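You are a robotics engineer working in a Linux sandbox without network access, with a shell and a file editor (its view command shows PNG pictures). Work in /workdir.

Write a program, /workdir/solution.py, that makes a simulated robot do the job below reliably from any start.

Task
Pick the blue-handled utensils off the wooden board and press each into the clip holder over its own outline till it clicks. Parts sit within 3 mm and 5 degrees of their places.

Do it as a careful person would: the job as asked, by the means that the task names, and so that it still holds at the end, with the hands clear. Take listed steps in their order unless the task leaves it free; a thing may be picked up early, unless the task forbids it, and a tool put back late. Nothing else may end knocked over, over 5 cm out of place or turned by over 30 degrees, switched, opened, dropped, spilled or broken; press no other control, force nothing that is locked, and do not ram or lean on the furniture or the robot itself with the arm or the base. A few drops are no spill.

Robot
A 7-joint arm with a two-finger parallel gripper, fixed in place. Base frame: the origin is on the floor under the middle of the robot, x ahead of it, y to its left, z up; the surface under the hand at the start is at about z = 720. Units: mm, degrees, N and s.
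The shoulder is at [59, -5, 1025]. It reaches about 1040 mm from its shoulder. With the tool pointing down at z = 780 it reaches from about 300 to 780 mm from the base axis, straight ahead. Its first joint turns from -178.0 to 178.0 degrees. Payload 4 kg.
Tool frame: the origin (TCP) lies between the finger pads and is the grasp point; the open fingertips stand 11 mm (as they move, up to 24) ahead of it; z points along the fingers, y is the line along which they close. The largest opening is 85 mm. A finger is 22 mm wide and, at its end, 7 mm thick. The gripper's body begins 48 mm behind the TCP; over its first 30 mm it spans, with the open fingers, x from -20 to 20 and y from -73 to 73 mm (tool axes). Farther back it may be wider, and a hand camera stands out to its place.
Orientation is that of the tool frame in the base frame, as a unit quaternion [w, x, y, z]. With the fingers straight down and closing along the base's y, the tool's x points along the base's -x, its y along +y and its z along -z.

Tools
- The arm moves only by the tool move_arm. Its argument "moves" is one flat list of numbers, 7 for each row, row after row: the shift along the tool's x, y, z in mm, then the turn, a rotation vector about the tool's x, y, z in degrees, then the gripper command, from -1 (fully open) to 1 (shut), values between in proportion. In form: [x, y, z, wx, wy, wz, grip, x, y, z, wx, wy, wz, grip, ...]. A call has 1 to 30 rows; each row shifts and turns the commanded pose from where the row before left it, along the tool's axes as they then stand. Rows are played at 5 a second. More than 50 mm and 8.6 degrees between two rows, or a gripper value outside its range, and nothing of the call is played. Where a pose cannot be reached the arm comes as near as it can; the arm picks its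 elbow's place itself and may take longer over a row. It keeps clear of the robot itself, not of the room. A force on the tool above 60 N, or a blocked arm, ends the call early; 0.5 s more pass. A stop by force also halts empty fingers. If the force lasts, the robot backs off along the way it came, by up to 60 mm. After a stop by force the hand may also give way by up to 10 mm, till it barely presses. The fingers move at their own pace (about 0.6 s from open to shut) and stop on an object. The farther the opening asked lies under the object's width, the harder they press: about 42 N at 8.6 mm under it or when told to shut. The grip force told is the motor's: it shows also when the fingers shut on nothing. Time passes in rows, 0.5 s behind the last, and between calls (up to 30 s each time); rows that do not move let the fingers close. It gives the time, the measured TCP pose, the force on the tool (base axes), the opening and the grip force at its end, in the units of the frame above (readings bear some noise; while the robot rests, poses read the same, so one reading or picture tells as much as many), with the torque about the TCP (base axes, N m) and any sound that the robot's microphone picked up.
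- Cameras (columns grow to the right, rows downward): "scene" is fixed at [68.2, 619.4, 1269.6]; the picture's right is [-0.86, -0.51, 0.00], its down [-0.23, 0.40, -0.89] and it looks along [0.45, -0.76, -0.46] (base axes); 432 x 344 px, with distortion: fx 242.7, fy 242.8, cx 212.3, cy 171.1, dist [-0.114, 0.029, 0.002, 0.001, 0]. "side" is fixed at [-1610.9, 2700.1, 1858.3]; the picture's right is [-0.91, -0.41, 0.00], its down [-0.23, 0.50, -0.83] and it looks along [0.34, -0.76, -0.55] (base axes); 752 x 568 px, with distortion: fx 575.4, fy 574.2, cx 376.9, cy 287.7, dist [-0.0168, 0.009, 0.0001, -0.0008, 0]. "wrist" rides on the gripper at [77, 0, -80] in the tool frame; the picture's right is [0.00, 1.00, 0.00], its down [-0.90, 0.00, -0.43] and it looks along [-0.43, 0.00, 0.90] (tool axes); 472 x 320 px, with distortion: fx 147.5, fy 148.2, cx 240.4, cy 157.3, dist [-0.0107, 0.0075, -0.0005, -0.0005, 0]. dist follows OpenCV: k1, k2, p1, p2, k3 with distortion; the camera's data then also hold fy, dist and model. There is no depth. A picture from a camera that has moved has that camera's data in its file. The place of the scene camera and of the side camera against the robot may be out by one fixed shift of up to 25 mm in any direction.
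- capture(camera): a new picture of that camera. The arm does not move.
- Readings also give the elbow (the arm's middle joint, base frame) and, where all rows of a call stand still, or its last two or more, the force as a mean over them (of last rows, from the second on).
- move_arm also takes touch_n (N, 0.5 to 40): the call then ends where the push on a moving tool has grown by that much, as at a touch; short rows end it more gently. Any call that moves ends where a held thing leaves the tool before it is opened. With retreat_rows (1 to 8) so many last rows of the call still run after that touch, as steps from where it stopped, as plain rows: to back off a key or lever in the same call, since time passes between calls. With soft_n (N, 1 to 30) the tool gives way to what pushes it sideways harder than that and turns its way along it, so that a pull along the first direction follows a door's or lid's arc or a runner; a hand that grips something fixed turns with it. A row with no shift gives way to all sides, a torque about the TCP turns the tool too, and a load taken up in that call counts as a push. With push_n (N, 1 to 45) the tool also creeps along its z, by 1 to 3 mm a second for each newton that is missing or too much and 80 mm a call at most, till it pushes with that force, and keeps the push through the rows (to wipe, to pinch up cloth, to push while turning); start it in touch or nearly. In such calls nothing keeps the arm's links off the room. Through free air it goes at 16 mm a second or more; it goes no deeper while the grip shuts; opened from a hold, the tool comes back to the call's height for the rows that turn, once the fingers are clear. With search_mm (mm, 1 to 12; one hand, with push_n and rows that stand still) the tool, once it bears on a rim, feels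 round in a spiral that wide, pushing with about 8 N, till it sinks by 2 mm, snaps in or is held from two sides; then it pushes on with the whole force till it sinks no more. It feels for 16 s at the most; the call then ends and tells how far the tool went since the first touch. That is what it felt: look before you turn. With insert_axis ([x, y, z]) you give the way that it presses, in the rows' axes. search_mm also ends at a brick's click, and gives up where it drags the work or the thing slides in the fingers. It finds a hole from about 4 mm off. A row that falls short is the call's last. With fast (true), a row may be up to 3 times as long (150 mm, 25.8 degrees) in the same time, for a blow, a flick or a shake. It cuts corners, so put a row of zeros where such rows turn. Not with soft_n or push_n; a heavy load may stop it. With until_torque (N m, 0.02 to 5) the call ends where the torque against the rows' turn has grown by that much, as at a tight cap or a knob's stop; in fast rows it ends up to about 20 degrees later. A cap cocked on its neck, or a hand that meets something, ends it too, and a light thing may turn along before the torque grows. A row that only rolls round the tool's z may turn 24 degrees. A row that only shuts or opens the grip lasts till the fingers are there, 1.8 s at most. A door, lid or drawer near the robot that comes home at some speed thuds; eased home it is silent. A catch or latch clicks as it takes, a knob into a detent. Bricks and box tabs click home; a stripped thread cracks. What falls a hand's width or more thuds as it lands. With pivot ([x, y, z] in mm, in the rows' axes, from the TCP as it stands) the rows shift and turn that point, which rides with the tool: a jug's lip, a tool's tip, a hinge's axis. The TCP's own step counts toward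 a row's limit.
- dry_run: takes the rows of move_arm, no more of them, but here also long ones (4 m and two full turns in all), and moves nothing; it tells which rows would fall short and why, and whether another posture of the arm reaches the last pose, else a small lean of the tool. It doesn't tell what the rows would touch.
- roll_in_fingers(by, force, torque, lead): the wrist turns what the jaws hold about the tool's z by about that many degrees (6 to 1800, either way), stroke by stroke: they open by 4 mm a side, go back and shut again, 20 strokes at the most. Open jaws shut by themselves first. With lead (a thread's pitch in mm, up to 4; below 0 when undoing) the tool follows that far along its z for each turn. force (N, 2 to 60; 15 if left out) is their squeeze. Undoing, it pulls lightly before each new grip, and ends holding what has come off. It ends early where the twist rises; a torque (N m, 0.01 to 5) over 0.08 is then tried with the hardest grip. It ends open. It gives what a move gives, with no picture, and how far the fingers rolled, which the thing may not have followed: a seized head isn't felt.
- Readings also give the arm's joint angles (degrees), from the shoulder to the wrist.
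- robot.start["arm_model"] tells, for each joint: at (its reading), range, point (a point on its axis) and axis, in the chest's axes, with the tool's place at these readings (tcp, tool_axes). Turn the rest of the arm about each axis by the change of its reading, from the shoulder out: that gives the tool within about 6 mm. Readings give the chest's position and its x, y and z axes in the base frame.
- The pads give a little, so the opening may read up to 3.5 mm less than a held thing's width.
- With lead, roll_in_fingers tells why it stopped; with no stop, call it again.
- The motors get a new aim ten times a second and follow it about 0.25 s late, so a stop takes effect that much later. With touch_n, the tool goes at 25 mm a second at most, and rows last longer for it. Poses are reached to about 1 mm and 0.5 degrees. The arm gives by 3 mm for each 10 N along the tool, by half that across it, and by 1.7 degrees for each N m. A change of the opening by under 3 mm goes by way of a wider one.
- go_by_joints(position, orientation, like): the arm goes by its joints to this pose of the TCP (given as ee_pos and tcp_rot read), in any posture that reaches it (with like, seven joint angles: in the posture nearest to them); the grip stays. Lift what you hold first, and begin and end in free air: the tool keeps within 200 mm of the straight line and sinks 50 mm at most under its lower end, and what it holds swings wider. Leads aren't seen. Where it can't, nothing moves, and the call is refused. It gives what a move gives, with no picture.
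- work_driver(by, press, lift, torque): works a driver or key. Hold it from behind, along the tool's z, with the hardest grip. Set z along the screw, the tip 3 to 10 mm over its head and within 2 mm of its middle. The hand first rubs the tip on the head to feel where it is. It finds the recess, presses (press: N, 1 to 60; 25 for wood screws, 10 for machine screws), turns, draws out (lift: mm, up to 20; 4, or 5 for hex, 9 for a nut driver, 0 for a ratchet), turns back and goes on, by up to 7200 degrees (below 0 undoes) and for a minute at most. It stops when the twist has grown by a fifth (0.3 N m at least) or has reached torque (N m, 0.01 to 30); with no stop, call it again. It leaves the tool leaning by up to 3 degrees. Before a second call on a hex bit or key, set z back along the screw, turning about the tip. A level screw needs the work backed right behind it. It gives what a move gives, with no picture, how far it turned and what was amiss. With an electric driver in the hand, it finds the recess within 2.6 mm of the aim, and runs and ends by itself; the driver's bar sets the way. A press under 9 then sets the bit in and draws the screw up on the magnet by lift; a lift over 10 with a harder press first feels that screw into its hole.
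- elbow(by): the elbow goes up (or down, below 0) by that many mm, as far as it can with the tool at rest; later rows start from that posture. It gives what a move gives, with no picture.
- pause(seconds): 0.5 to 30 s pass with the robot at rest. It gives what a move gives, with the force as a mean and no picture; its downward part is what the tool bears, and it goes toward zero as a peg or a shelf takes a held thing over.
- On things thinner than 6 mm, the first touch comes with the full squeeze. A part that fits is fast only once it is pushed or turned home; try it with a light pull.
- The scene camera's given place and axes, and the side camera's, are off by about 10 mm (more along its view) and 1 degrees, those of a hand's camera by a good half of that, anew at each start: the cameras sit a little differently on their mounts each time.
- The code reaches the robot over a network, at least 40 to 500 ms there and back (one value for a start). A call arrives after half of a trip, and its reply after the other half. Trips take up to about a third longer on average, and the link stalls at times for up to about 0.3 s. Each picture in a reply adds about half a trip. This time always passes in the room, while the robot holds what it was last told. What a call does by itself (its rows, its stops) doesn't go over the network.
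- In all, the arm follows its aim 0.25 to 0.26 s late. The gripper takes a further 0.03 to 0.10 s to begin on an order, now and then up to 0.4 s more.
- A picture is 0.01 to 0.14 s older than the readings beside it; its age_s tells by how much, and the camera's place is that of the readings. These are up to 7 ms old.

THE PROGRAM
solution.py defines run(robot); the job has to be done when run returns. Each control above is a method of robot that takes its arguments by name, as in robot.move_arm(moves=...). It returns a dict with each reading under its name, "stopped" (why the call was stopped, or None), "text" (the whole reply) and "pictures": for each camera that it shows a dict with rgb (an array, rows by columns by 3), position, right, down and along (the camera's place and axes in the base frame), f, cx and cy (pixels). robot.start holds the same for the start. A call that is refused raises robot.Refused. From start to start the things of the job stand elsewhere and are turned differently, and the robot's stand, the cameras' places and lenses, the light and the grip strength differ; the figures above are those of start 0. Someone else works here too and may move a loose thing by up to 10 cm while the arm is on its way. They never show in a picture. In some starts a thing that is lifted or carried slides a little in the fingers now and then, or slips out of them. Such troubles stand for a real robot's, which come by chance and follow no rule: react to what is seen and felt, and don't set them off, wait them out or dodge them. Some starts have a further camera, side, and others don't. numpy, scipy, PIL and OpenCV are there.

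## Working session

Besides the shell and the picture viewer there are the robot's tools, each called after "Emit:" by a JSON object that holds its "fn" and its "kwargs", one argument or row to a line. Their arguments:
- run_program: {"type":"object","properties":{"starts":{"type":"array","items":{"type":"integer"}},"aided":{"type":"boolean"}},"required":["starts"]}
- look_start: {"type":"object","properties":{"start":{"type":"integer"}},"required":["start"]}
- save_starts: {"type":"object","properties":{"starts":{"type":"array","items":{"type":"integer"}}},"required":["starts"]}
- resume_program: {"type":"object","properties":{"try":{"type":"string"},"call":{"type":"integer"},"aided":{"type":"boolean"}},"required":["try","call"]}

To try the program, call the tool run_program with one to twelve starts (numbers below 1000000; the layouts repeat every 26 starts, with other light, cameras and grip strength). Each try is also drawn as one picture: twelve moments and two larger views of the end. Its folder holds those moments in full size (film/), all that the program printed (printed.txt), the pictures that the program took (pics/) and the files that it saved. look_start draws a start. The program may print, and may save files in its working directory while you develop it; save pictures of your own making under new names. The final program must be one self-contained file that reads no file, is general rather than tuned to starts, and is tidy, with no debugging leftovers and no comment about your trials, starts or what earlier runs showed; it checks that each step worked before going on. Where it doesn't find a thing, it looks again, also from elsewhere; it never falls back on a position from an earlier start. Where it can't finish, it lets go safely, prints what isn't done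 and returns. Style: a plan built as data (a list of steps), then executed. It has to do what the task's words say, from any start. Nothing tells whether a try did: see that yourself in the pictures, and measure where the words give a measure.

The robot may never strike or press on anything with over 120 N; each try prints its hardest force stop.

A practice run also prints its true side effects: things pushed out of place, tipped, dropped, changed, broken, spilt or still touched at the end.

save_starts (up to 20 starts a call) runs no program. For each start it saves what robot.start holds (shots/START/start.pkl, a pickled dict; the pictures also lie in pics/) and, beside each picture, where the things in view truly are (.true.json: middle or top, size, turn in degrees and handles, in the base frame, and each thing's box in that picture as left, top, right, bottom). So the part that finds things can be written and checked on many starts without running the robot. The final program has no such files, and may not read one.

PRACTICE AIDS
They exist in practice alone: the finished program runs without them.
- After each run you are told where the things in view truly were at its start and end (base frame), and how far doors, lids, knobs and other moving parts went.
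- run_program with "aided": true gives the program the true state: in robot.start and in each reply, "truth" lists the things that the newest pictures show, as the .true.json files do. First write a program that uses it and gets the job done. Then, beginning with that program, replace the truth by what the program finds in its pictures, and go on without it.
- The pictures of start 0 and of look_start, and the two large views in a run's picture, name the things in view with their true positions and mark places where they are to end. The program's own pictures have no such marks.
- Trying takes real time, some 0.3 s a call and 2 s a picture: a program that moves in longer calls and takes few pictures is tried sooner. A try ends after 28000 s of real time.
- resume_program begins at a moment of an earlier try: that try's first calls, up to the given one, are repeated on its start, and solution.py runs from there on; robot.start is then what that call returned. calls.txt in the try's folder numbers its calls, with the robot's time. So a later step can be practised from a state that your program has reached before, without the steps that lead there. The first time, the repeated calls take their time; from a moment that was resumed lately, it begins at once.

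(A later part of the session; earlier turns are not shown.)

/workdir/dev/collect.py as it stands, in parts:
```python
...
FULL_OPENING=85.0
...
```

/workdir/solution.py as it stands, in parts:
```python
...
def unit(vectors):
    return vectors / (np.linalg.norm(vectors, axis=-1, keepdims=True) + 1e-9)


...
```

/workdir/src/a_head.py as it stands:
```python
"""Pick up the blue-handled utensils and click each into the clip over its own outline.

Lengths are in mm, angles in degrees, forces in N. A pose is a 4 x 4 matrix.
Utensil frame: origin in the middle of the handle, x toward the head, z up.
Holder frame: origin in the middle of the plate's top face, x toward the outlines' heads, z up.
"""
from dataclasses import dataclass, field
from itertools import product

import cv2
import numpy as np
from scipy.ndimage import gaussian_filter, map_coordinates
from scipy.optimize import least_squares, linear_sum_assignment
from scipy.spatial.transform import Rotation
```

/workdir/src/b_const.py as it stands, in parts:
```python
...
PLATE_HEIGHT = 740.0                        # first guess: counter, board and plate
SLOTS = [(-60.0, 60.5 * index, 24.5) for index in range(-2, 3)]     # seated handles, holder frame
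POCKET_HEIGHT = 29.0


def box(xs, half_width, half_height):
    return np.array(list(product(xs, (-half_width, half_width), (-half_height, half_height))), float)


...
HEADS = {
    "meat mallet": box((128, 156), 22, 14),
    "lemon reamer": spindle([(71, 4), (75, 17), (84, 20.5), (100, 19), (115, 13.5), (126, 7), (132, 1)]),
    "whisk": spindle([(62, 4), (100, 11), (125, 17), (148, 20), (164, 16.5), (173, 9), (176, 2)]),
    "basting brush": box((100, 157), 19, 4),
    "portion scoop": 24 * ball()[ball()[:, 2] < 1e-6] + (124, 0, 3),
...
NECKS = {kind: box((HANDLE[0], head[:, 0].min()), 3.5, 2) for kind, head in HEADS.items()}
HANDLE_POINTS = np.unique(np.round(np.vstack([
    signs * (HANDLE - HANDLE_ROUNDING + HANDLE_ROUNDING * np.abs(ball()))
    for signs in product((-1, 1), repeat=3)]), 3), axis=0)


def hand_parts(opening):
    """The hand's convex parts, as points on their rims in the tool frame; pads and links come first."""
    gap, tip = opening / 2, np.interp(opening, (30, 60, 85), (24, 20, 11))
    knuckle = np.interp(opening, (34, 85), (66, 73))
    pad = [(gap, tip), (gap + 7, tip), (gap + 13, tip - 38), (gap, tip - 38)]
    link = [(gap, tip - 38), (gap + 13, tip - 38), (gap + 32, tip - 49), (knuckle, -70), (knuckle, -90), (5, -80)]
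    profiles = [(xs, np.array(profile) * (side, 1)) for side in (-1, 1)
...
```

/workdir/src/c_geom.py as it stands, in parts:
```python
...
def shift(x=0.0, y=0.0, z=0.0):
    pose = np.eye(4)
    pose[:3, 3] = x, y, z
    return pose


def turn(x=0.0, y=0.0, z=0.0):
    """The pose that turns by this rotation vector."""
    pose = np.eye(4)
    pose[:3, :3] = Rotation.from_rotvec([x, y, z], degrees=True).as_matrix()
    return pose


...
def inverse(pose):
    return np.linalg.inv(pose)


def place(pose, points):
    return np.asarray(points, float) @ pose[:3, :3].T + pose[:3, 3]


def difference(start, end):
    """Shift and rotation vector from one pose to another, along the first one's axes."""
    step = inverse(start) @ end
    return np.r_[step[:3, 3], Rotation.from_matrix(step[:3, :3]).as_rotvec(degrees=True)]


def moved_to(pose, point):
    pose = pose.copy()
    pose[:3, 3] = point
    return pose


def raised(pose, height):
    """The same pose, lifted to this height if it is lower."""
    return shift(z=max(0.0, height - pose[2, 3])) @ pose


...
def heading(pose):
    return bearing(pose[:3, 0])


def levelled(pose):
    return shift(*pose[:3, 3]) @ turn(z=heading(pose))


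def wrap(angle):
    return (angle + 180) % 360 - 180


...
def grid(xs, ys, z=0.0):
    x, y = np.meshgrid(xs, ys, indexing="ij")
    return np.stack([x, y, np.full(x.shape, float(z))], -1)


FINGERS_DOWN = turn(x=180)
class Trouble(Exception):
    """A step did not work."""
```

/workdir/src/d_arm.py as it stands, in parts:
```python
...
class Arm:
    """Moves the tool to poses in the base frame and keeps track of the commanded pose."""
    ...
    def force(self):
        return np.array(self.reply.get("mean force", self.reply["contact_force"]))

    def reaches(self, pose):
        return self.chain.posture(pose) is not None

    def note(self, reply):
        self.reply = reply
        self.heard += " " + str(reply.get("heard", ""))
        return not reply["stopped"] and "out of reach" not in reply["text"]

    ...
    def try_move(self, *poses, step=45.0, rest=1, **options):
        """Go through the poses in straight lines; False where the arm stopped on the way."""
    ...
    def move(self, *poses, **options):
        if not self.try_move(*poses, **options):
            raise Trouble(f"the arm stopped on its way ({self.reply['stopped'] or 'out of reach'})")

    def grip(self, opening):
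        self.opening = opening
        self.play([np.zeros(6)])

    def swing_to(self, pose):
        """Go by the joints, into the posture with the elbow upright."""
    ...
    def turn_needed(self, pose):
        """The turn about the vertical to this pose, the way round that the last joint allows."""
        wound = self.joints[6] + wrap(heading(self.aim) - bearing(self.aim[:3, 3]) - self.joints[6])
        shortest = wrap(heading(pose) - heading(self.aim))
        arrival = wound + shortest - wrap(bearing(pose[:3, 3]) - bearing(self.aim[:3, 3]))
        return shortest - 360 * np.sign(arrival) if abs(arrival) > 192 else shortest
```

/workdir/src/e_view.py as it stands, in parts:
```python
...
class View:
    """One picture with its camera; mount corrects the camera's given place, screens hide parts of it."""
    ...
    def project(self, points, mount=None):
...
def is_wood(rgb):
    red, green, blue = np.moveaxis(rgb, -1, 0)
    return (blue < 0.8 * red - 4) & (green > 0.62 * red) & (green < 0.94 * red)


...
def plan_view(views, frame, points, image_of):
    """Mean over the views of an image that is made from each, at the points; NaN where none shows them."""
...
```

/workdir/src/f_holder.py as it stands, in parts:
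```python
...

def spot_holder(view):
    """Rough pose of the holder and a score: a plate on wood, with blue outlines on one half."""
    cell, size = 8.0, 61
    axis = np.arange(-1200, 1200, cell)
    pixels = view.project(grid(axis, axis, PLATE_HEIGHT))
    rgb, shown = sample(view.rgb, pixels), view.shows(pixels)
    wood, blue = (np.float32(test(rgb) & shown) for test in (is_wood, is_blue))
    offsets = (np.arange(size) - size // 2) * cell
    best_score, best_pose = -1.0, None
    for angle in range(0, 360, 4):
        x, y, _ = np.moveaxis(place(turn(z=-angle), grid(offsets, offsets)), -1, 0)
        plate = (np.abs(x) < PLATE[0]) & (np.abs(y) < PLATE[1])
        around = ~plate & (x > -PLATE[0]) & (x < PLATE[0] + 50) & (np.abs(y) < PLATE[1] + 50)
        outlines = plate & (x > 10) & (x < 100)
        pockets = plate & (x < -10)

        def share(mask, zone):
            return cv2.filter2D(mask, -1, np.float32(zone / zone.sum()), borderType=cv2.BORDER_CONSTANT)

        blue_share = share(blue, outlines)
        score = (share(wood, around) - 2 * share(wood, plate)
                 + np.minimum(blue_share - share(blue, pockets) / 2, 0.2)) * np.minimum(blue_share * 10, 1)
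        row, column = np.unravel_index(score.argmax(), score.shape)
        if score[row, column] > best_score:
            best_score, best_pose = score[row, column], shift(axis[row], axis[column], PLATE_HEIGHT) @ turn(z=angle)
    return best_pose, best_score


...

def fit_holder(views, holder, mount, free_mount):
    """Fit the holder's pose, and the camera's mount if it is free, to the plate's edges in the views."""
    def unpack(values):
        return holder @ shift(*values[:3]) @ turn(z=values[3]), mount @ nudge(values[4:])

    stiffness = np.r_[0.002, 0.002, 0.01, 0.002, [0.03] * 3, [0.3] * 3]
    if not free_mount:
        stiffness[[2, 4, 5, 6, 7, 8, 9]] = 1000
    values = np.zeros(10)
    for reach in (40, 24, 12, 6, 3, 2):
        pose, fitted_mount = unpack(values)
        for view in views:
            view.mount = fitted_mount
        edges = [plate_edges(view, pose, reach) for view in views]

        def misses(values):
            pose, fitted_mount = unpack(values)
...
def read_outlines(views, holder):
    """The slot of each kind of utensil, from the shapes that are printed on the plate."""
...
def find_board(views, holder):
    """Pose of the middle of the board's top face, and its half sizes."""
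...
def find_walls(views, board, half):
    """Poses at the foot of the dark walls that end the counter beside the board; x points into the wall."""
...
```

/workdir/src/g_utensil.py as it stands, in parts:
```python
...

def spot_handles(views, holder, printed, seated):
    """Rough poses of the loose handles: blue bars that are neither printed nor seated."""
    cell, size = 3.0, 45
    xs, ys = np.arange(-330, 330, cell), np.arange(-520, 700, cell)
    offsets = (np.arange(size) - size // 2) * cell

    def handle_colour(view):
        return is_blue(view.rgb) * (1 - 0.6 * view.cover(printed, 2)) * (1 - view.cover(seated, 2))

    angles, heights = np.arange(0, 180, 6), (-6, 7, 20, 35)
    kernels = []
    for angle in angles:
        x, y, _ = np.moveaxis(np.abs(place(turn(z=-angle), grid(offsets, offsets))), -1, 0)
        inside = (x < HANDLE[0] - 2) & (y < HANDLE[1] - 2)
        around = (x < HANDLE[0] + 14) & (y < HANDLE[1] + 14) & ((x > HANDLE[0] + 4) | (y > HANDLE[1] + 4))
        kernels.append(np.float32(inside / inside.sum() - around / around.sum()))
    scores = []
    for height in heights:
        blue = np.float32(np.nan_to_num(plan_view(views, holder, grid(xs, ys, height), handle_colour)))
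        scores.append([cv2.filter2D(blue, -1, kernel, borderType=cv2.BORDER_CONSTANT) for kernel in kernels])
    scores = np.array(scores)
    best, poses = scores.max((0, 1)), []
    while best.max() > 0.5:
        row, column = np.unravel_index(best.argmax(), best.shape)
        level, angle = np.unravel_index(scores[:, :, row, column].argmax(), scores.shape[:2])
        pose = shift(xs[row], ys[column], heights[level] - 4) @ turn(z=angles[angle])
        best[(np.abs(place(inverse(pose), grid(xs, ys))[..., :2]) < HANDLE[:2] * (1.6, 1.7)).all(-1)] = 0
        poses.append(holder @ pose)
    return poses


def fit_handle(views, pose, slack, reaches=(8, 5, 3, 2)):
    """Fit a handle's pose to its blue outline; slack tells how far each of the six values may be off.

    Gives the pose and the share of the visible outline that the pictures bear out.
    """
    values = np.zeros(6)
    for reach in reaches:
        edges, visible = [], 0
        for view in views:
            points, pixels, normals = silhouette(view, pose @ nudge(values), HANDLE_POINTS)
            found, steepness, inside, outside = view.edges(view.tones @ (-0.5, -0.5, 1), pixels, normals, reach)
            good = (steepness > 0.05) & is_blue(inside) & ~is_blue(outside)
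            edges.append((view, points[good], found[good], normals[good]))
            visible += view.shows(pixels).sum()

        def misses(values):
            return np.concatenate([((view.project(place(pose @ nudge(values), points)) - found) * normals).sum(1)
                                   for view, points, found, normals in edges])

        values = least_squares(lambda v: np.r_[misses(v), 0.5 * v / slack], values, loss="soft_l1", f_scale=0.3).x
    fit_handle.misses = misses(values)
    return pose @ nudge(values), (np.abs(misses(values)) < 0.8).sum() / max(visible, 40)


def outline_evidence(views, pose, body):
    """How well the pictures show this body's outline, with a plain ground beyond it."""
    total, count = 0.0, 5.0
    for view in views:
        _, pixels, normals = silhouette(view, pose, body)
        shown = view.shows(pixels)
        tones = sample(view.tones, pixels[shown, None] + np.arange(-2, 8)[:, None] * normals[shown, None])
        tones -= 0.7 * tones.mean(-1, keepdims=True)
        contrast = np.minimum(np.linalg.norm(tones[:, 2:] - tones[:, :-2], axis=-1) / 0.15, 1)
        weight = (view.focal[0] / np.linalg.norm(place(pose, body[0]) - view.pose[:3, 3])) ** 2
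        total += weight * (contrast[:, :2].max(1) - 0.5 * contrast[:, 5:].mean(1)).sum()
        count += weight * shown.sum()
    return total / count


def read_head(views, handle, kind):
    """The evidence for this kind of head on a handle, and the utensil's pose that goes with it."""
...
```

View /workdir/tmp/a.png

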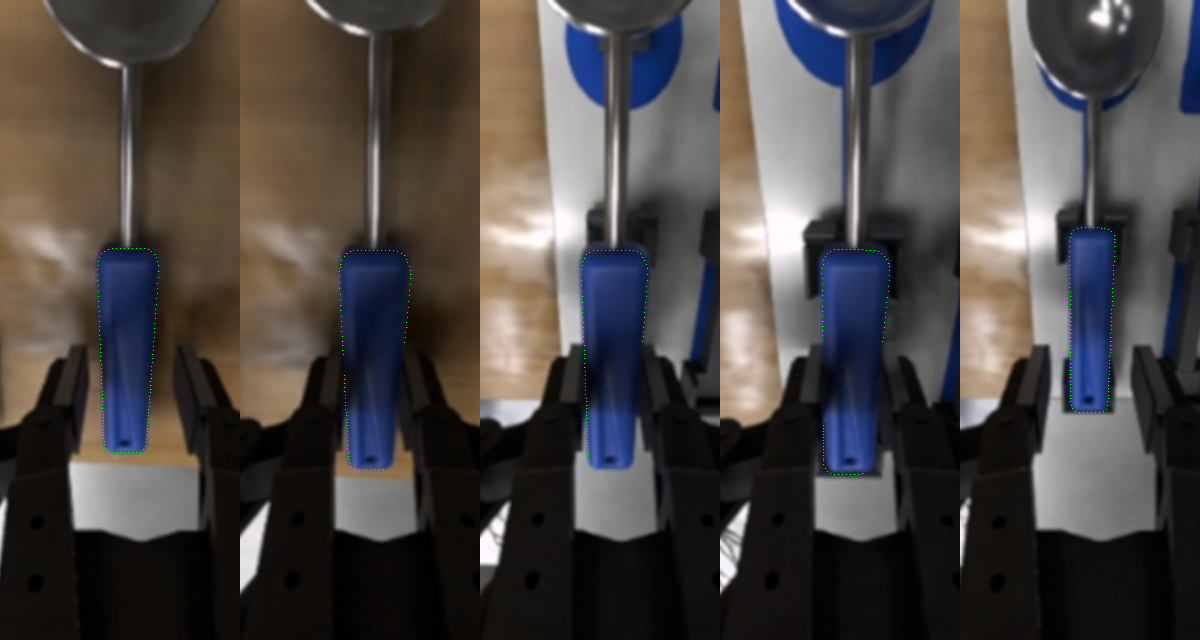

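```bash
cd /workdir; cat > src/h_site.py <<'EOF'

# ---------------------------------------------------------------- what is known of the workplace

@dataclass
class Site:
    holder: np.ndarray = None
    slots: dict = field(default_factory=dict)       # kind: pose of the seated utensil, holder frame
    board: np.ndarray = None
    board_half: np.ndarray = None
    walls: list = field(default_factory=list)
    clutter: np.ndarray = None                      # points of the board that other things cover
    loose: dict = field(default_factory=dict)       # kind: pose where it was last seen
    seated: set = field(default_factory=set)

    @property
    def travel_height(self):
        return self.holder[2, 3] + TRAVEL_HEIGHT

    def seat(self, kind):
        return self.holder @ self.slots[kind]

    def printed(self):
        return [place(self.holder, place(slot, body) * (1, 1, 0))
                for kind, slot in self.slots.items() for body in bodies(kind)]

    def seated_handles(self):
        return [place(self.seat(kind), HANDLE_POINTS) for kind in self.seated]

    def obstacles(self, without=None):
        """Boxes, each as a pose and half sizes, round all that the hand must keep off."""
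        x, y = self.board_half
        boxes = [bounds(self.board, box((-2000, 2000), 2000, 100) - (0, 0, 100 + BOARD_THICKNESS)),
                 bounds(self.board, box((-x, x), y, 50) - (0, 0, 50)),
                 bounds(self.holder, box((-PLATE[0], PLATE[0]), PLATE[1], 50) - (0, 0, 50))]
        boxes += [bounds(wall, box((0, 2000), 2000, 2000)) for wall in self.walls]
        boxes += [bounds(self.seat(kind), part) for kind in self.slots for part in CLIP]
        poses = {**self.loose, **{kind: self.seat(kind) for kind in self.seated}}
        return boxes + [bounds(pose, body) for kind, pose in poses.items() if kind != without
                        for body in bodies(kind)]


def bounds(pose, points):
    return pose @ shift(*(points.min(0) + points.max(0)) / 2), np.ptp(points, axis=0) / 2


def clearance(points, boxes):
    return min((np.abs((points - pose[:3, 3]) @ pose[:3, :3]) - half).max(1).min() for pose, half in boxes)


def hand_points(opening):
    return np.vstack(hand_parts(opening))


def leans(most):
    """Pairs of roll and pitch, the smallest lean first."""
    angles = np.arange(-most, most + 1, 4)
    return sorted((pair for pair in product(angles, repeat=2) if np.hypot(*pair) <= most),
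                  key=lambda pair: np.hypot(1.3 * pair[0], pair[1]))


def plan_close_look(site, arm, utensil):
    """Two poses side by side over a utensil, with the camera on the side of its head."""
    hand, boxes = hand_points(FULL_OPENING), site.obstacles()
    for (roll, pitch), height in product(leans(44), (125, 155)):
        poses = [levelled(utensil) @ turn(roll, pitch) @ shift(25, side, height) @ FINGERS_DOWN for side in (-45, 45)]
        if all(clearance(place(pose, hand), boxes) > 20 and arm.reaches(raised(pose, site.travel_height))
               for pose in poses):
            return sorted(poses, key=lambda pose: np.linalg.norm(pose[:3, 3] - arm.aim[:3, 3]))
    raise Trouble("there is no place to look at it from")


def plan_grasp(site, arm, kind):
    """Pose and opening for gripping the handle: as upright, deep and central as the room allows."""
    utensil = site.loose[kind]
    boxes = site.obstacles(without=kind) + [bounds(utensil, HEADS[kind])]
    hands = {opening: hand_points(opening) for opening in (36, 29)}

    def cost(option):
        (roll, pitch), along, depth, opening, facing = option
        return np.hypot(1.3 * roll, pitch) + abs(along) / 4 + 3 * (7 - depth) + (36 - opening) + facing / 4

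    options = product(leans(36), (0, 16, -16, 34, -34), (7, 5, 3, 1, -1), hands, (0, 180))
    too_far = set()
    for (roll, pitch), along, depth, opening, facing in sorted(options, key=cost):
        pose = (levelled(utensil @ shift(along)) @ turn(roll, pitch, 0) @ turn(z=facing)
                @ shift(z=FINGERTIP - depth) @ FINGERS_DOWN)
        if (roll, pitch, along) in too_far or clearance(place(pose, hands[opening]), boxes) < 0.8:
            continue
        above = pose @ shift(z=-HOVER)
        if not (arm.reaches(pose) and arm.reaches(raised(above, site.travel_height))):
            too_far.add((roll, pitch, along))
        elif clearance(place(above, hands[opening]), boxes) > 0.8:
            return pose, opening
    raise Trouble("there is no room for the fingers at its handle")


def plan_set_down(site, arm, kind, held):
    """The nearest pose of the hand that lays the held utensil on a free part of the board."""
    others = site.obstacles(without=kind)[2:]
    footprint = grid(np.arange(-70, 200, 10), (-45, -15, 15, 45)).reshape(-1, 3)
    xs, ys = (np.arange(-half, half, 20) for half in site.board_half)
    now = arm.aim @ held
    options = [site.board @ shift(x, y) @ turn(z=angle) for x, y, angle in product(xs, ys, range(0, 360, 45))]
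    options.sort(key=lambda pose: np.linalg.norm(pose[:2, 3] - now[:2, 3])
                 + 2 * abs(wrap(heading(pose) - heading(site.holder))))
    for pose in options:
        points = place(pose, footprint)
        if (np.abs(place(inverse(site.board), points)[:, :2]) > site.board_half).any():
            continue
        if clearance(points + (0, 0, 5), others) < 5 or clearance(site.clutter, [bounds(pose, footprint)]) < 1:
            continue
        upright = pose @ shift(z=FINGERTIP) @ FINGERS_DOWN
        hand = pose @ shift(z=HANDLE[2] + 5) @ turn(y=-3) @ inverse(held)
        if all(arm.reaches(one) and clearance(place(one, hand_points(FULL_OPENING)), others) > 3
               for one in (upright, raised(hand, site.travel_height))):
            return hand
    raise Trouble("the board has no free place to lay it down")

EOF
cat > src/i_job.py <<'EOF'

# ---------------------------------------------------------------- the job

class Job:
    def __init__(self, robot):
        self.robot = robot
        self.arm = Arm(robot)
        self.site = Site()
        self.mount = np.eye(4)      # correction of the wrist camera's given place
        self.kind = None            # what is in the hand,
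        self.held = None            # and its pose in the tool frame

    # ---- looking and moving

    def view_of(self, picture):
        screens = [place(self.arm.pose, part) for part in hand_parts(self.arm.width)[:5]]
        return View(picture, self.mount, screens)

    def look(self):
        return self.view_of(self.robot.capture(camera="wrist")["pictures"]["wrist"])

    def look_from(self, pose):
        self.arm.move(self.arm.within_reach(pose), rest=2)
        return self.look()

    def inland(self, pose):
        """A pose near this one where the hand can turn with a utensil in it."""
        room = self.site.board_half - (0, 170)
        point = np.clip(place(inverse(self.site.board), pose[:3, 3])[:2], -room, (0, room[1]))
        return moved_to(pose, [*place(self.site.board, [*point, 0])[:2], pose[2, 3]])

    def travel(self, goal):
        """Go up, over and down to a pose; large turns are made away from the board's ends."""
        arm = self.arm
        first, last = (raised(pose, self.site.travel_height) for pose in (arm.aim, goal))
        angle, way = arm.turn_needed(goal), []
        if abs(angle) > 25:
            start, end = self.inland(first), self.inland(last)
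            lean = difference(start, turn(z=-angle) @ end)[3:]
            for part in np.linspace(0, 1, int(abs(angle) / 60) + 2):
                way.append(arm.within_reach(moved_to(turn(z=angle * part) @ start @ turn(*lean * part),
                                                     start[:3, 3] + part * (end[:3, 3] - start[:3, 3]))))
        arm.move(first, *way, last, goal, rest=2)

    def settle_at(self, pose):
        """Take out what the arm is off its aim."""
        self.arm.move(pose @ inverse(self.arm.pose) @ self.arm.aim, rest=2)

    # ---- getting to know the workplace

    def sight_holder(self):
        """Rough pose of the holder, from the pictures at hand or from a look round."""
        def views():
            yield self.look()
            yield View(self.robot.capture(camera="scene")["pictures"]["scene"])
            for azimuth in (0, -40, 40):
                self.arm.swing_to(turn(z=azimuth) @ shift(450, 0, PLATE_HEIGHT + 290) @ FINGERS_DOWN)
                yield self.look()

        for view in views():
            holder, score = spot_holder(view, np.zeros(2), 1000)
            if score > 0.45:
                return holder
        raise Trouble("the holder is not in sight")

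    def find_holder(self):
        site, arm = self.site, self.arm
        holder = self.sight_holder()
        arm.swing_to(arm.within_reach(holder @ shift(-10, 0, 280) @ FINGERS_DOWN))
        views = [self.look_from(arm.aim)]
        holder, score = spot_holder(views[0], holder[:2, 3], 400)
        if score < 0.45:
            raise Trouble("the holder is not where it seemed to be")
        views += [self.look_from(holder @ pose @ FINGERS_DOWN) for pose in HOLDER_VIEWS]
        site.holder, self.mount = fit_holder(views, holder, self.mount)
        site.slots = site.slots or read_outlines(views[-1:], site.holder)
        site.board, site.board_half = find_board(views, site.holder)

    def survey(self):
        """Look over the board and note where each utensil that isn't seated lies."""
        site = self.site
        stations = np.linspace(-1, 1, 4) * (site.board_half[1] - 100)
        poses = [site.board @ shift(x, y, 190) @ FINGERS_DOWN
                 for x, ys in ((-140, stations), (20, stations[::-1])) for y in ys]
        self.travel(self.arm.within_reach(poses[0]))
        views = [self.look_from(pose) for pose in poses]
        site.walls = find_walls(views, site.board, site.board_half)
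        handles = find_handles(views, site.holder, site.printed(), site.seated_handles())
        kinds = [kind for kind in site.slots if kind not in site.seated]
        readings = [[read_head(views, handle, kind) for handle in handles] for kind in kinds]
        evidence = np.array([[reading[0] for reading in row] for row in readings]).reshape(len(kinds), len(handles))
        site.loose = {kinds[row]: readings[row][column][1] for row, column in zip(*linear_sum_assignment(-evidence))}
        site.clutter = find_clutter(views, site.board, site.board_half, site.loose)

    def inspect(self, kind):
        """Look closely where the utensil was last seen; True if it lies there, facing as it was thought to."""
        site = self.site
        expected = site.loose[kind]
        first, second = plan_close_look(site, self.arm, expected)
        self.travel(first)
        views = [self.look(), self.look_from(second)]
        handles = find_handles(views, site.holder, site.printed(), site.seated_handles(), near=expected)
        kinds = [other for other in site.slots if other not in site.seated]
        for handle in sorted(handles, key=lambda pose: np.linalg.norm(pose[:3, 3] - expected[:3, 3])):
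            readings = {other: read_head(views, handle, other) for other in kinds}
            seen = max(kinds, key=lambda other: readings[other][0])
            evidence, pose = readings[seen]
            there = np.linalg.norm(pose[:2, 3] - expected[:2, 3]) < 30
            facing = abs(wrap(heading(pose) - heading(expected))) < 30
            if seen == kind:
                site.loose[kind] = pose
                return there and facing
            if there and evidence > 0.6 and seen in site.loose:
                site.loose[seen], site.loose[kind] = pose, site.loose[seen]
                return False
        raise Trouble("it is not where it was last seen")

    # ---- handling one utensil

    def check_hold(self, slack=(15, 1, 6, 0.1, 10, 1)):
        """Measure how the utensil lies in the fingers."""
        arm = self.arm
        if not 14 < arm.width < 28:
            raise Trouble("the handle is not between the fingers")
        pose, share = fit_handle([self.look()], arm.pose @ self.held, slack, reaches=(20, 10, 5, 3, 2))
        if share < 0.4:
            raise Trouble("the handle does not show between the fingers")
        self.held = inverse(arm.pose) @ pose

    def pick(self, kind):
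        site, arm = self.site, self.arm
        if kind not in site.loose:
            raise Trouble("it is not in sight")
        if not any(self.inspect(kind) for _ in range(4)):
            raise Trouble("it could not be made out")
        grasp, opening = plan_grasp(site, arm, kind)
        arm.opening = opening
        self.travel(grasp @ shift(z=-HOVER))
        now, share = fit_handle([self.look()], site.loose[kind], (10, 10, 0.3, 0.1, 0.3, 10))
        if share < 0.5 or np.abs(difference(site.loose[kind], now)).max() > 4:
            raise Trouble("it has been moved")
        self.settle_at(grasp @ shift(z=-HOVER))
        if not arm.try_move(arm.aim @ shift(z=HOVER), touch_n=5, rest=0):
            if difference(arm.pose, grasp)[2] > 5:
                raise Trouble("the fingers met something above the handle")
            arm.move(arm.aim @ shift(z=-1.5))
        arm.grip(0)
        self.kind, self.held = kind, inverse(arm.pose) @ site.loose.pop(kind)
        roll = np.degrees(np.arcsin(self.held[2, 1]))
        self.held = (shift(self.held[0, 3], 0, self.held[2, 3])
                     @ turn(*np.array([0, 1, 0]) * 0) @ centred(self.held))
        arm.move(shift(z=25) @ arm.aim, step=15)
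        self.check_hold()

EOF
```

```text
(no output)
```

```bash
cd /workdir; python3 - <<'EOF'
s=open('src/b_const.py').read()
s=s.replace("POCKET_HEIGHT = 29.0\n","""FINGERTIP = 23.5                            # how far the nearly shut fingers reach beyond the TCP
TRAVEL_HEIGHT = 100.0                       # of the TCP over the plate
HOVER = 45.0                                # the last straight stretch to a handle
APPROACH = 24.0                             # and to a clip
""")
s=s.replace('''    for signs in product((-1, 1), repeat=3)]), 3), axis=0)
''','''    for signs in product((-1, 1), repeat=3)]), 3), axis=0)
CLIP = [box((-57, -36), 16, 14.5) - (0, 0, 10), box((-36, 36), 4.5, 8) - (0, 0, 16.5),
        box((36, 57), 16, 14.5) - (0, 0, 10)]       # two pockets and a rail, in the seated utensil's frame


def bodies(kind):
    return HANDLE_POINTS, NECKS[kind], HEADS[kind]

''')
open('src/b_const.py','w').write(s)

s=open('src/d_arm.py').read()
s=s.replace('''    def note(self, reply):''','''    def within_reach(self, pose):
        """The pose, drawn in toward the robot as far as need be."""
        while not self.reaches(pose) and np.linalg.norm(pose[:2, 3]) > 450:
            pose = shift(*-10 * unit(pose[:2, 3])) @ pose
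        return pose

    def note(self, reply):''')
s=s.replace('''    def grip(self, opening):''','''    def settle_at(self, pose):
        """Go to a pose in free air and take out what the arm stays off it."""
        self.move(pose, rest=2)
        for _ in range(2):
            if np.linalg.norm(difference(self.pose, pose)[:3]) > 0.7:
                self.aim = self.pose
                self.move(pose, rest=2)

    def grip(self, opening):''')
open('src/d_arm.py','w').write(s)

s=open('src/f_holder.py').read()
s=s.replace('''def spot_holder(view):
    """Rough pose of the holder and a score: a plate on wood, with blue outlines on one half."""
    cell, size = 8.0, 61
    axis = np.arange(-1200, 1200, cell)
    pixels = view.project(grid(axis, axis, PLATE_HEIGHT))''','''def spot_holder(view, middle, reach):
    """Rough pose of the holder and a score: a plate on wood, with blue outlines on one half."""
    cell, size = 8.0, 61
    axis = np.arange(-reach, reach, cell)
    points = grid(axis + middle[0], axis + middle[1], PLATE_HEIGHT)
    pixels = view.project(points)''')
s=s.replace("shift(axis[row], axis[column], PLATE_HEIGHT) @ turn(z=angle)","shift(*points[row, column]) @ turn(z=angle)")
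s=s.replace('''def fit_holder(views, holder, mount, free_mount):
    """Fit the holder's pose, and the camera's mount if it is free, to the plate's edges in the views."""''','''def fit_holder(views, holder, mount):
    """Fit the holder's pose and the camera's mount to the plate's edges in the views."""''')
s=s.replace('''    if not free_mount:
        stiffness[[2, 4, 5, 6, 7, 8, 9]] = 1000
''','')
s+='''
def find_clutter(views, board, half, utensils):
    """Points of the board that show no wood, apart from the utensils."""
    points = grid(*(np.arange(-size + 10, size - 10, 5) for size in half))
    covered = ~(plan_view(views, board, points, lambda view: is_wood(view.rgb)) > 0.5)
    points = place(board, points[cv2.erode(np.uint8(covered), np.ones((2, 2), np.uint8)) > 0])
    for pose in utensils:
        x, y, _ = place(inverse(pose), points).T
        points = points[(x < -70) | (x > 190) | (np.abs(y) > 40)]
    return points

'''
open('src/f_holder.py','w').write(s)

s=open('src/g_utensil.py').read()
s=s.replace('''def spot_handles(views, holder, printed, seated):
    """Rough poses of the loose handles: blue bars that are neither printed nor seated."""
    cell, size = 3.0, 45
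    xs, ys = np.arange(-330, 330, cell), np.arange(-520, 700, cell)''','''def spot_handles(views, area, half, printed, seated):
    """Rough poses of the loose handles in an area: blue bars that are neither printed nor seated."""
    cell, size = 3.0, 45
    xs, ys = (np.arange(-reach, reach, cell) for reach in half)''')
s=s.replace("(-6, 7, 20, 35)","(1, 14, 27, 42)").replace("plan_view(views, holder, grid","plan_view(views, area, grid").replace("poses.append(holder @ pose)","poses.append(area @ pose)")
s=s.replace("    fit_handle.misses = misses(values)\n","")
s=s.replace("0.5 * v / slack]","0.5 * v / np.array(slack)]")
s=s.replace('''def outline_evidence''','''def find_handles(views, area, half, printed, seated):
    """Poses of the loose handles; which end bears the head is left open."""
    handles = []
    for rough in spot_handles(views, area, half, printed, seated):
        pose, share = fit_handle(views, rough, (20, 20, 10, 0.3, 6, 10))
        if share > 0.35 and all(np.linalg.norm(pose[:3, 3] - other[:3, 3]) > 15 for other in handles):
            handles.append(pose)
    return handles


def outline_evidence''')
open('src/g_utensil.py','w').write(s)
EOF
cat > src/i_job.py <<'EOF'

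# ---------------------------------------------------------------- the job

HOLDER_VIEWS = [shift(-40, -20, 130) @ turn(z=60) @ turn(y=15), shift(-30, 40, 120) @ turn(x=-28),
                shift(-30, -40, 120) @ turn(x=25), shift(-40, 20, 130) @ turn(z=-60) @ turn(y=15), shift(0, 0, 115)]


def squared(held):
    """How the pads turn a handle: into the middle between them, with its sides flat on them."""
    along, across = unit(held[:3, 0] * (1, 0, 1)), np.array([0, np.sign(held[1, 1]), 0])
    pose = shift(*held[:3, 3] * (1, 0, 1))
    pose[:3, :3] = np.transpose([along, across, np.cross(along, across)])
    return pose


class Job:
    def __init__(self, robot):
        self.robot = robot
        self.arm = Arm(robot)
        self.site = Site()
        self.mount = np.eye(4)      # correction of the wrist camera's given place
        self.surveyed = False
        self.kind = None            # what is in the hand,
        self.held = None            # and its pose in the tool frame

    # ---- looking and moving

    def look(self):
        screens = [place(self.arm.pose, part) for part in hand_parts(self.arm.width)[:5]]
        return View(self.robot.capture(camera="wrist")["pictures"]["wrist"], self.mount, screens)

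    def look_from(self, pose):
        self.arm.move(pose, rest=2)
        return self.look()

    def inland(self, pose):
        """A pose near this one where the hand can turn with a utensil in it."""
        room = self.site.board_half - (0, 170)
        point = np.clip(place(inverse(self.site.board), pose[:3, 3])[:2], -room, (-30, room[1]))
        return moved_to(pose, [*place(self.site.board, [*point, 0])[:2], pose[2, 3]])

    def travel(self, goal):
        """Go up, over and down to a pose; large turns are made away from the board's ends."""
        arm = self.arm
        first, last = (raised(pose, self.site.travel_height) for pose in (arm.aim, goal))
        angle, way = arm.turn_needed(goal), []
        if abs(angle) > 25:
            start, end = self.inland(first), self.inland(last)
            lean = difference(start, turn(z=-angle) @ end)[3:]
            for part in np.linspace(0, 1, int(abs(angle) / 60) + 2):
                way.append(arm.within_reach(moved_to(turn(z=angle * part) @ start @ turn(*lean * part),
                                                     start[:3, 3] + part * (end[:3, 3] - start[:3, 3]))))
        arm.move(first, *way, last, goal, rest=2)

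    # ---- getting to know the workplace

    def sight_holder(self):
        """Rough pose of the holder, from where the hand is, from the scene camera or from a look round."""
        def views():
            yield self.look()
            yield View(self.robot.capture(camera="scene")["pictures"]["scene"])
            for azimuth in (0, -40, 40):
                self.arm.swing_to(turn(z=azimuth) @ shift(450, 0, PLATE_HEIGHT + 280) @ FINGERS_DOWN)
                yield self.look()

        for view in views():
            holder, score = spot_holder(view, (0, 0), 1000)
            if score > 0.45:
                return holder
        raise Trouble("the holder is not in sight")

    def find_holder(self):
        site, arm = self.site, self.arm
        holder = self.sight_holder()
        arm.swing_to(arm.within_reach(holder @ shift(10, 0, 280) @ FINGERS_DOWN))
        views = [self.look_from(arm.aim)]
        holder, score = spot_holder(views[0], holder[:2, 3], 400)
        if score < 0.45:
            raise Trouble("the holder is not where it seemed to be")
        views += [self.look_from(arm.within_reach(holder @ pose @ FINGERS_DOWN)) for pose in HOLDER_VIEWS]
        site.holder, self.mount = fit_holder(views, holder, self.mount)
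        site.slots = read_outlines(views[-1:], site.holder)
        site.board, site.board_half = find_board(views, site.holder)

    def survey(self):
        """Look over the board and note where each utensil that isn't seated lies."""
        site, arm = self.site, self.arm
        ys = np.linspace(-1, 1, 4) * (site.board_half[1] - 110)
        poses = [arm.within_reach(site.board @ shift(x, y, 180) @ turn(y=pitch) @ FINGERS_DOWN)
                 for x, pitch, row in ((-150, 0, ys[::-1]), (0, -20, ys)) for y in row]
        self.travel(poses[0])
        views = [self.look()] + [self.look_from(pose) for pose in poses[1:]]
        site.board, site.board_half = find_board(views, site.holder)
        site.walls = find_walls(views, site.board, site.board_half)
        handles = find_handles(views, site.board, site.board_half + 190, site.printed(), site.seated_handles())
        kinds = site.unseated()
        readings = [[read_head(views, handle, kind) for handle in handles] for kind in kinds]
        evidence = np.array([[reading[0] for reading in row] for row in readings]).reshape(len(kinds), len(handles))
        site.loose = {kinds[row]: readings[row][column][1] for row, column in zip(*linear_sum_assignment(-evidence))}
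        site.clutter = find_clutter(views, site.board, site.board_half, site.loose.values())
        self.surveyed = True

    def inspect(self, kind):
        """Look closely where the utensil was last seen; True if it lies there as it was thought to."""
        site = self.site
        expected = site.loose[kind]
        first, second = plan_close_look(site, self.arm, expected)
        self.travel(first)
        views = [self.look(), self.look_from(second)]
        area = moved_to(site.board, [*expected[:2, 3], site.board[2, 3]])
        handles = find_handles(views, area, (180, 180), site.printed(), site.seated_handles())
        for handle in sorted(handles, key=lambda pose: np.linalg.norm(pose[:3, 3] - expected[:3, 3])):
            readings = {other: read_head(views, handle, other) for other in site.unseated()}
            seen = max(readings, key=lambda other: readings[other][0])
            evidence, pose = readings[seen]
            there = np.linalg.norm(pose[:2, 3] - expected[:2, 3]) < 25
            if seen == kind and evidence > 0.3:
                site.loose[kind] = pose
                return there and abs(wrap(heading(pose) - heading(expected))) < 25
            if there and evidence > 0.6 and seen in site.loose:
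                site.loose[seen], site.loose[kind] = pose, site.loose[seen]
                return False
        raise Trouble("it is not where it was last seen")

    # ---- handling one utensil

    def grips_handle(self):
        return 14 < self.arm.width < 28

    def check_hold(self):
        """Measure how the utensil lies in the fingers."""
        if not self.grips_handle():
            raise Trouble("the handle is not between the fingers")
        tool = self.arm.pose
        pose, share = fit_handle([self.look()], tool @ self.held, (15, 0.5, 4, 0.1, 8, 0.5), (20, 10, 5, 3, 2))
        if share < 0.4:
            raise Trouble("the handle does not show between the fingers")
        self.held = inverse(tool) @ pose

    def pick(self, kind):
        site, arm = self.site, self.arm
        if kind not in site.loose:
            raise Trouble("it is not in sight")
        if not any(self.inspect(kind) for _ in range(4)):
            raise Trouble("it could not be made out")
        grasp, arm.opening = plan_grasp(site, arm, kind)
        self.travel(grasp @ shift(z=-HOVER))
        arm.settle_at(grasp @ shift(z=-HOVER))
        now, share = fit_handle([self.look()], site.loose[kind], (10, 10, 0.3, 0.1, 0.3, 10))
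        if share < 0.5 or np.abs(difference(site.loose[kind], now)).max() > 4:
            raise Trouble("it has been moved")
        if not arm.try_move(grasp, touch_n=5, rest=0):
            if difference(arm.pose, grasp)[2] > 5:
                raise Trouble("the fingers met something beside the handle")
            arm.move(arm.aim @ shift(z=-1.5))
        arm.grip(0)
        if not self.grips_handle():
            arm.grip(36)
            raise Trouble("the fingers did not shut on the handle")
        self.kind, self.held = kind, inverse(arm.pose) @ site.loose.pop(kind)
        arm.move(shift(z=25) @ arm.aim, step=15, rest=2)
        if abs(self.held[2, 1]) < 0.15:
            self.held = squared(self.held)
        self.check_hold()

    def can_seat(self):
        """Whether the handle lies so in the fingers that the hand can take it into its clip."""
        home = self.site.seat(self.kind) @ inverse(self.held)
        return (abs(self.held[2, 1]) < 0.1 and clearance(place(home, hand_points(36)), self.site.obstacles()) > 2
                and self.arm.reaches(raised(home, self.site.travel_height)))

    def let_go(self):
        self.arm.grip(36)
        self.kind = self.held = None
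        self.arm.move(self.arm.aim @ shift(z=-HOVER), step=15, rest=2)

    def set_down(self):
        """Lay the held utensil on a free part of the board."""
        arm = self.arm
        self.travel(shift(z=20) @ plan_set_down(self.site, arm, self.kind, self.held))
        arm.try_move(shift(z=-35) @ arm.aim, touch_n=3, step=3)
        arm.move(shift(z=2) @ arm.aim)
        self.site.loose[self.kind] = levelled(arm.pose @ self.held)
        self.let_go()

    def clicked(self):
        return self.arm.heard.rfind("snap") > self.arm.heard.rfind("pop")

    def press_in(self):
        """Lower the handle into its clip and press till it clicks."""
        arm, seat = self.arm, self.site.seat(self.kind)
        for _ in range(3):
            self.travel(shift(z=APPROACH) @ seat @ inverse(self.held))
            self.check_hold()
            if not self.can_seat():
                raise Trouble("the handle has slid too far in the fingers")
            home = seat @ inverse(self.held)
            arm.settle_at(shift(z=APPROACH) @ home)
            arm.heard = ""
            arm.try_move(shift(z=-2) @ home, touch_n=4, step=3, rest=0)
            if self.grips_handle() and arm.pose[2, 3] - home[2, 3] < 8:
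                arm.try_move(shift(z=-20) @ arm.aim, touch_n=22, step=2)
                for _ in range(4):
                    if arm.force[2] > 7:
                        arm.move(shift(z=(arm.force[2] - 4) / 3.3) @ arm.aim, rest=2)
            if self.clicked():
                return
        raise Trouble("it did not click")

    def sits_in_clip(self, views, kind):
        seat = self.site.seat(kind)
        pose, share = fit_handle(views, seat, (5, 5, 0.5, 0.1, 0.5, 5), (5, 3, 2))
        off = difference(seat, pose)
        return share > 0.4 and np.linalg.norm(off[:3]) < 3 and np.linalg.norm(off[3:]) < 5

    def stow(self, kind):
        """Pick up one utensil and click it into its clip."""
        if kind in self.site.seated:
            return
        if not self.surveyed:
            self.survey()
        self.pick(kind)
        if not self.can_seat():
            self.set_down()
            self.pick(kind)
        self.press_in()
        self.let_go()
        if not (self.clicked() and self.sits_in_clip([self.look()], kind)):
            raise Trouble("it does not sit in its clip")
        self.site.seated.add(kind)

    # ---- ending

    def check_clips(self):
        """Look at all the clips once more."""
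        site, arm = self.site, self.arm
        first, second = (arm.within_reach(site.holder @ shift(-50, y, 150) @ FINGERS_DOWN) for y in (60, -60))
        arm.opening = FULL_OPENING
        self.travel(first)
        views = [self.look(), self.look_from(second)]
        site.seated = {kind for kind in site.seated if self.sits_in_clip(views, kind)}
        self.surveyed = False

    def recover(self):
        """Lay down what is in the hand and lift the hand clear."""
        arm = self.arm
        self.surveyed = False
        if self.kind and self.grips_handle():
            self.set_down()
        elif arm.opening < FULL_OPENING:
            self.let_go()


# ---------------------------------------------------------------- the plan

@dataclass
class Step:
    name: str
    action: Callable
    arguments: tuple = ()
    tries: int = 3
    needed: bool = False        # nothing more can be done without it


ORDER = ["whisk", "basting brush", "portion scoop", "lemon reamer", "meat mallet"]      # inner clips first
ROUND = [*(Step(f"seat the {kind}", Job.stow, (kind,), tries=4) for kind in ORDER),
         Step("check the clips", Job.check_clips)]
PLAN = [Step("find the holder", Job.find_holder, needed=True), *ROUND]


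def carry_out(job, step):
    for _ in range(step.tries):
        try:
            step.action(job, *step.arguments)
            return True
        except (Trouble, job.robot.Refused) as trouble:
            print(f"{step.name}: {trouble}")
            job.recover()
    return False


def run(robot):
    job = Job(robot)
    for step in PLAN:
        if not carry_out(job, step) and step.needed:
            break
    missing = [kind for kind in ORDER if kind not in job.site.seated]
    print("Not seated: " + ", ".join(missing) if missing else "All five utensils sit in their clips.")
EOF
python3 - <<'EOF'
s=open('/workdir/src/a_head.py').read()
s=s.replace("from itertools import product\n","from itertools import product\nfrom typing import Callable\n")
open('/workdir/src/a_head.py','w').write(s)
s=open('/workdir/src/h_site.py').read()
s=s.replace('''    def printed(self):''','''    def unseated(self):
        return [kind for kind in self.slots if kind not in self.seated]

    def printed(self):''')
s=s.replace('''    def obstacles(self, without=None):
        """Boxes, each as a pose and half sizes, round all that the hand must keep off."""''','''    def obstacles(self, without=None):
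        """Boxes, each as a pose and half sizes, round all that the hand must keep off; counter and board first."""''')
open('/workdir/src/h_site.py','w').write(s)
EOF
cat > dev/debug.py <<'EOF'

# ================= development layer
import pickle, time as _time, traceback as _tb
np.set_printoptions(suppress=True, precision=1, linewidth=200)
_LOG = []; _OUT = []; _T = {}; _print = print
def dbg(*a): _OUT.append(' '.join(str(x) for x in a))
def print(*a): dbg('##', *a); _print(*a)
def _true(kind):
    t = _T.get('blue-handled ' + kind)
    return t
class _Spy:
    def __init__(s, r): s._r = r; s.start = r.start; s.Refused = r.Refused; s.job = None; s.n = 0; s.wall = 999; s.j3 = 0; s.t = 0
    def __getattr__(s, name):
        f = getattr(s._r, name)
        def g(**k):
            r = f(**k); s.n += 1; s.t = r.get('t', s.t)
            for t in r.get('truth', []) or []: _T[t['name']] = t
            if name == 'capture':
                _LOG.append((s.n, {**{a: b for a, b in s.job.arm.reply.items() if a not in ('pictures', 'truth', 'arm_model')}, **r}))
            else:
                if r.get('stopped') or r.get('heard') or 'out of reach' in r['text']:
                    dbg(f'   [{s.n}] stop:', str(r.get('stopped'))[:60], r.get('heard', ''), np.array(r['ee_pos']), 'F', np.array(r['contact_force']), 'M', np.round(r['moment'], 2).tolist(), 'w', r['gripper_width'], 'REACH' if 'out of reach' in r['text'] else '')
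                s.j3 = max(s.j3, abs(r['joint angles'][2]))
                for w in s.job.site.walls: s.wall = min(s.wall, -place(inverse(w), r['elbow'])[0])
            return r
        return g
def _wrap(cls, name, after):
    f = getattr(cls, name) if cls else globals()[name]
    def g(*a, **k):
        t = _time.process_time(); r = f(*a, **k); after(r, _time.process_time() - t, *a); return r
    setattr(cls, name, g) if cls else globals().__setitem__(name, g)
def _hv(job, p): return difference(job.site.holder, p)
def _uv(job, p):
    q = inverse(job.site.holder) @ p; return f'({q[0,3]:.0f},{q[1,3]:.0f},{q[2,3]:.0f} h{heading(q):.0f} p{np.degrees(np.arcsin(q[2,0])):.0f})'
def _held(job): return difference(FINGERS_DOWN, job.held)
_wrap(Job, 'find_holder', lambda r, t, j: dbg(f'[{j.robot.n}] holder', j.site.holder[:3, 3], round(heading(j.site.holder), 1), 'mount', difference(np.eye(4), j.mount), 'board', _uv(j, j.site.board), j.site.board_half, f'{t:.0f}s'))
_wrap(Job, 'survey', lambda r, t, j: dbg(f'[{j.robot.n}] survey', {k.split()[-1]: _uv(j, p) for k, p in j.site.loose.items()}, 'walls', [_uv(j, w) for w in j.site.walls], 'board', _uv(j, j.site.board), j.site.board_half, f'{t:.0f}s'))
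_wrap(Job, 'inspect', lambda r, t, j, k: dbg(f'[{j.robot.n}] inspect', k, r, _uv(j, j.site.loose[k]), f'{t:.0f}s'))
_wrap(None, 'plan_grasp', lambda r, t, s, a, k: dbg('   grasp', difference(levelled(s.loose[k]), r[0] @ FINGERS_DOWN), r[1], f'{t:.0f}s'))
def _ch(r, t, j):
    tr = _true(j.kind); U = j.arm.pose @ j.held; e = ''
    if tr and j.robot.start.get('truth'):
        c = place(U, [tr['size'][1] / 2 - 52, 0, 0]); e = ('err', (c - tr['centre']) @ U[:3, :3], tr['size'])
    dbg(f'[{j.robot.n}] held', _held(j), 'share', round(_S[0], 2), 'w', j.arm.width, *e)
_S = [0, None]
def _fh(r, t, *a): _S[0] = r[1]; _S[1] = difference(a[1], r[0])
_wrap(None, 'fit_handle', _fh)
_wrap(Job, 'check_hold', _ch)
_wrap(Job, 'sits_in_clip', lambda r, t, j, v, k: dbg(f'[{j.robot.n}] sits', k, r, round(_S[0], 2), _S[1]))
_wrap(Job, 'press_in', lambda r, t, j: dbg(f'[{j.robot.n}] pressed', difference(j.site.seat(j.kind), j.arm.pose @ j.held), 'F', j.arm.force))
_wrap(Job, 'set_down', lambda r, t, j: dbg(f'[{j.robot.n}] set down', _uv(j, j.arm.pose), f'{t:.0f}s'))
_init = Job.__init__
def _i(self, robot): robot.job = self; _init(self, robot)
Job.__init__ = _i
_run = run
def run(robot):
    spy = _Spy(robot)
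    try: _run(spy)
    except Exception: print(_tb.format_exc())
    dbg('calls', spy.n, 'time', spy.t, 'cpu', round(_time.process_time()), 'max J3', spy.j3, 'elbow-wall', round(spy.wall))
    open('dbg.txt', 'w').write('\n'.join(_OUT) + '\n')
    pickle.dump((_LOG, spy.job.mount, vars(spy.job.site), {k: v for k, v in robot.start.items() if k != 'pictures'}), open('log.pkl', 'wb'))
EOF
cat > dev/build.sh <<'EOF'
cd /workdir; cat src/*.py > solution.py; if [ "$1" != final ]; then cat dev/debug.py >> solution.py; fi; python3 -c "import solution" && wc -l solution.py
EOF
sh dev/build.sh; python3 -m pyflakes solution.py 2>&1 | head
```

```text
1124 solution.py
python3.13: No module named pyflakes
```

Emit:
{"fn": "run_program", "kwargs": {
  "starts": [1,5],
  "aided": true
}}

```text
start 1: the program ran to its end; ended at 1083 s after 485 calls; force stops 0; side effects: none; picture: runs/010_start1/film.png
truly, at the start (base frame, mm): blue-handled portion scoop middle [525.0, 8.0, 735.0], turned 78.0 degrees; blue-handled basting brush middle [620.0, 254.0, 740.0], turned 88.0 degrees; blue-handled whisk middle [631.0, 102.0, 747.0], turned 93.0 degrees; blue-handled lemon reamer middle [609.0, -488.0, 749.0], turned -87.0 degrees; blue-handled meat mallet middle [625.0, -413.0, 744.0], turned 92.0 degrees; utensil clip holder middle [625.0, -205.0, 750.0], turned -90.0 degrees; long wooden board middle [660.0, -115.0, 726.0], turned -90.0 degrees
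truly, at the end (base frame, mm): blue-handled portion scoop middle [525.0, 8.0, 735.0], turned 78.0 degrees; blue-handled basting brush middle [620.0, 254.0, 740.0], turned 88.0 degrees; blue-handled whisk middle [627.0, -205.0, 764.0], turned -90.0 degrees; blue-handled lemon reamer middle [605.0, -265.0, 764.0], turned -90.0 degrees; blue-handled meat mallet middle [625.0, -413.0, 744.0], turned 92.0 degrees; utensil clip holder middle [625.0, -205.0, 750.0], turned -90.0 degrees; long wooden board middle [660.0, -115.0, 726.0], turned -90.0 degrees; dessert fork middle [802.0, -160.0, 742.0], turned 93.0 degrees; soup spoon middle [795.0, -410.0, 738.0], turned 84.0 degrees
seat the whisk: it did not click
seat the basting brush: it is not where it was last seen
seat the basting brush: it is not where it was last seen
seat the basting brush: it is not where it was last seen
seat the basting brush: it is not where it was last seen
seat the portion scoop: it is not where it was last seen
seat the portion scoop: it is not where it was last seen
seat the portion scoop: it is not where it was last seen
seat the portion scoop: it is not where it was last seen
seat the lemon reamer: it did not click
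seat the meat mallet: it is not where it was last seen
seat the meat mallet: it is not where it was last seen
seat the meat mallet: it is not where it was last seen
seat the meat mallet: it is not where it was last seen
Not seated: basting brush, portion scoop, meat mallet

start 5: the program ran to its end; ended at 1069 s after 507 calls; force stops 0; side effects: none; picture: runs/010_start5/film.png
truly, at the start (base frame, mm): blue-handled portion scoop middle [565.0, 178.0, 741.0], turned -87.0 degrees; blue-handled basting brush middle [570.0, 254.0, 740.0], turned 88.0 degrees; blue-handled whisk middle [470.0, 29.0, 742.0], turned 97.0 degrees; blue-handled lemon reamer middle [559.0, -488.0, 749.0], turned -87.0 degrees; blue-handled meat mallet middle [575.0, -413.0, 744.0], turned 92.0 degrees; small end plug middle [483.0, 359.0, 735.0], turned 0.0 degrees; rinse nozzle middle [529.0, 359.0, 735.0], turned 0.0 degrees; rinse nozzle middle [483.0, 411.0, 735.0], turned 0.0 degrees; rinse nozzle middle [575.0, 359.0, 735.0], turned 0.0 degrees; rinse nozzle block middle [529.0, 385.0, 726.0], turned -90.0 degrees; small end plug middle [529.0, 411.0, 735.0], turned 0.0 degrees; rinse nozzle middle [575.0, 411.0, 735.0], turned 0.0 degrees; brass thumb nut middle [665.0, 350.0, 729.0], turned 0.0 degrees; red-handled portion scoop middle [745.0, 160.0, 741.0], turned 4.0 degrees
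truly, at the end (base frame, mm): blue-handled portion scoop middle [552.0, 19.0, 741.0], turned -76.0 degrees; blue-handled basting brush middle [570.0, 254.0, 740.0], turned 88.0 degrees; blue-handled whisk middle [577.0, -205.0, 764.0], turned -90.0 degrees; blue-handled lemon reamer middle [555.0, -265.0, 764.0], turned -89.0 degrees; blue-handled meat mallet middle [567.0, -325.0, 764.0], turned -90.0 degrees; utensil clip holder middle [575.0, -205.0, 750.0], turned -90.0 degrees; long wooden board middle [610.0, -115.0, 726.0], turned -90.0 degrees; dessert fork middle [752.0, -160.0, 742.0], turned 93.0 degrees; soup spoon middle [745.0, -410.0, 738.0], turned 84.0 degrees
seat the whisk: it did not click
seat the basting brush: it has been moved
seat the basting brush: it is not where it was last seen
seat the basting brush: it is not where it was last seen
seat the basting brush: it is not where it was last seen
seat the portion scoop: the arm stopped on its way (stopped in row 11: the held thing left the tool; the commanded pose is now the measured one)
seat the portion scoop: it is not where it was last seen
seat the portion scoop: it is not where it was last seen
seat the portion scoop: it is not where it was last seen
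seat the lemon reamer: it did not click
seat the meat mallet: it is not where it was last seen
seat the meat mallet: it has been moved
seat the meat mallet: it is not where it was last seen
Not seated: basting brush, portion scoop, meat mallet
```

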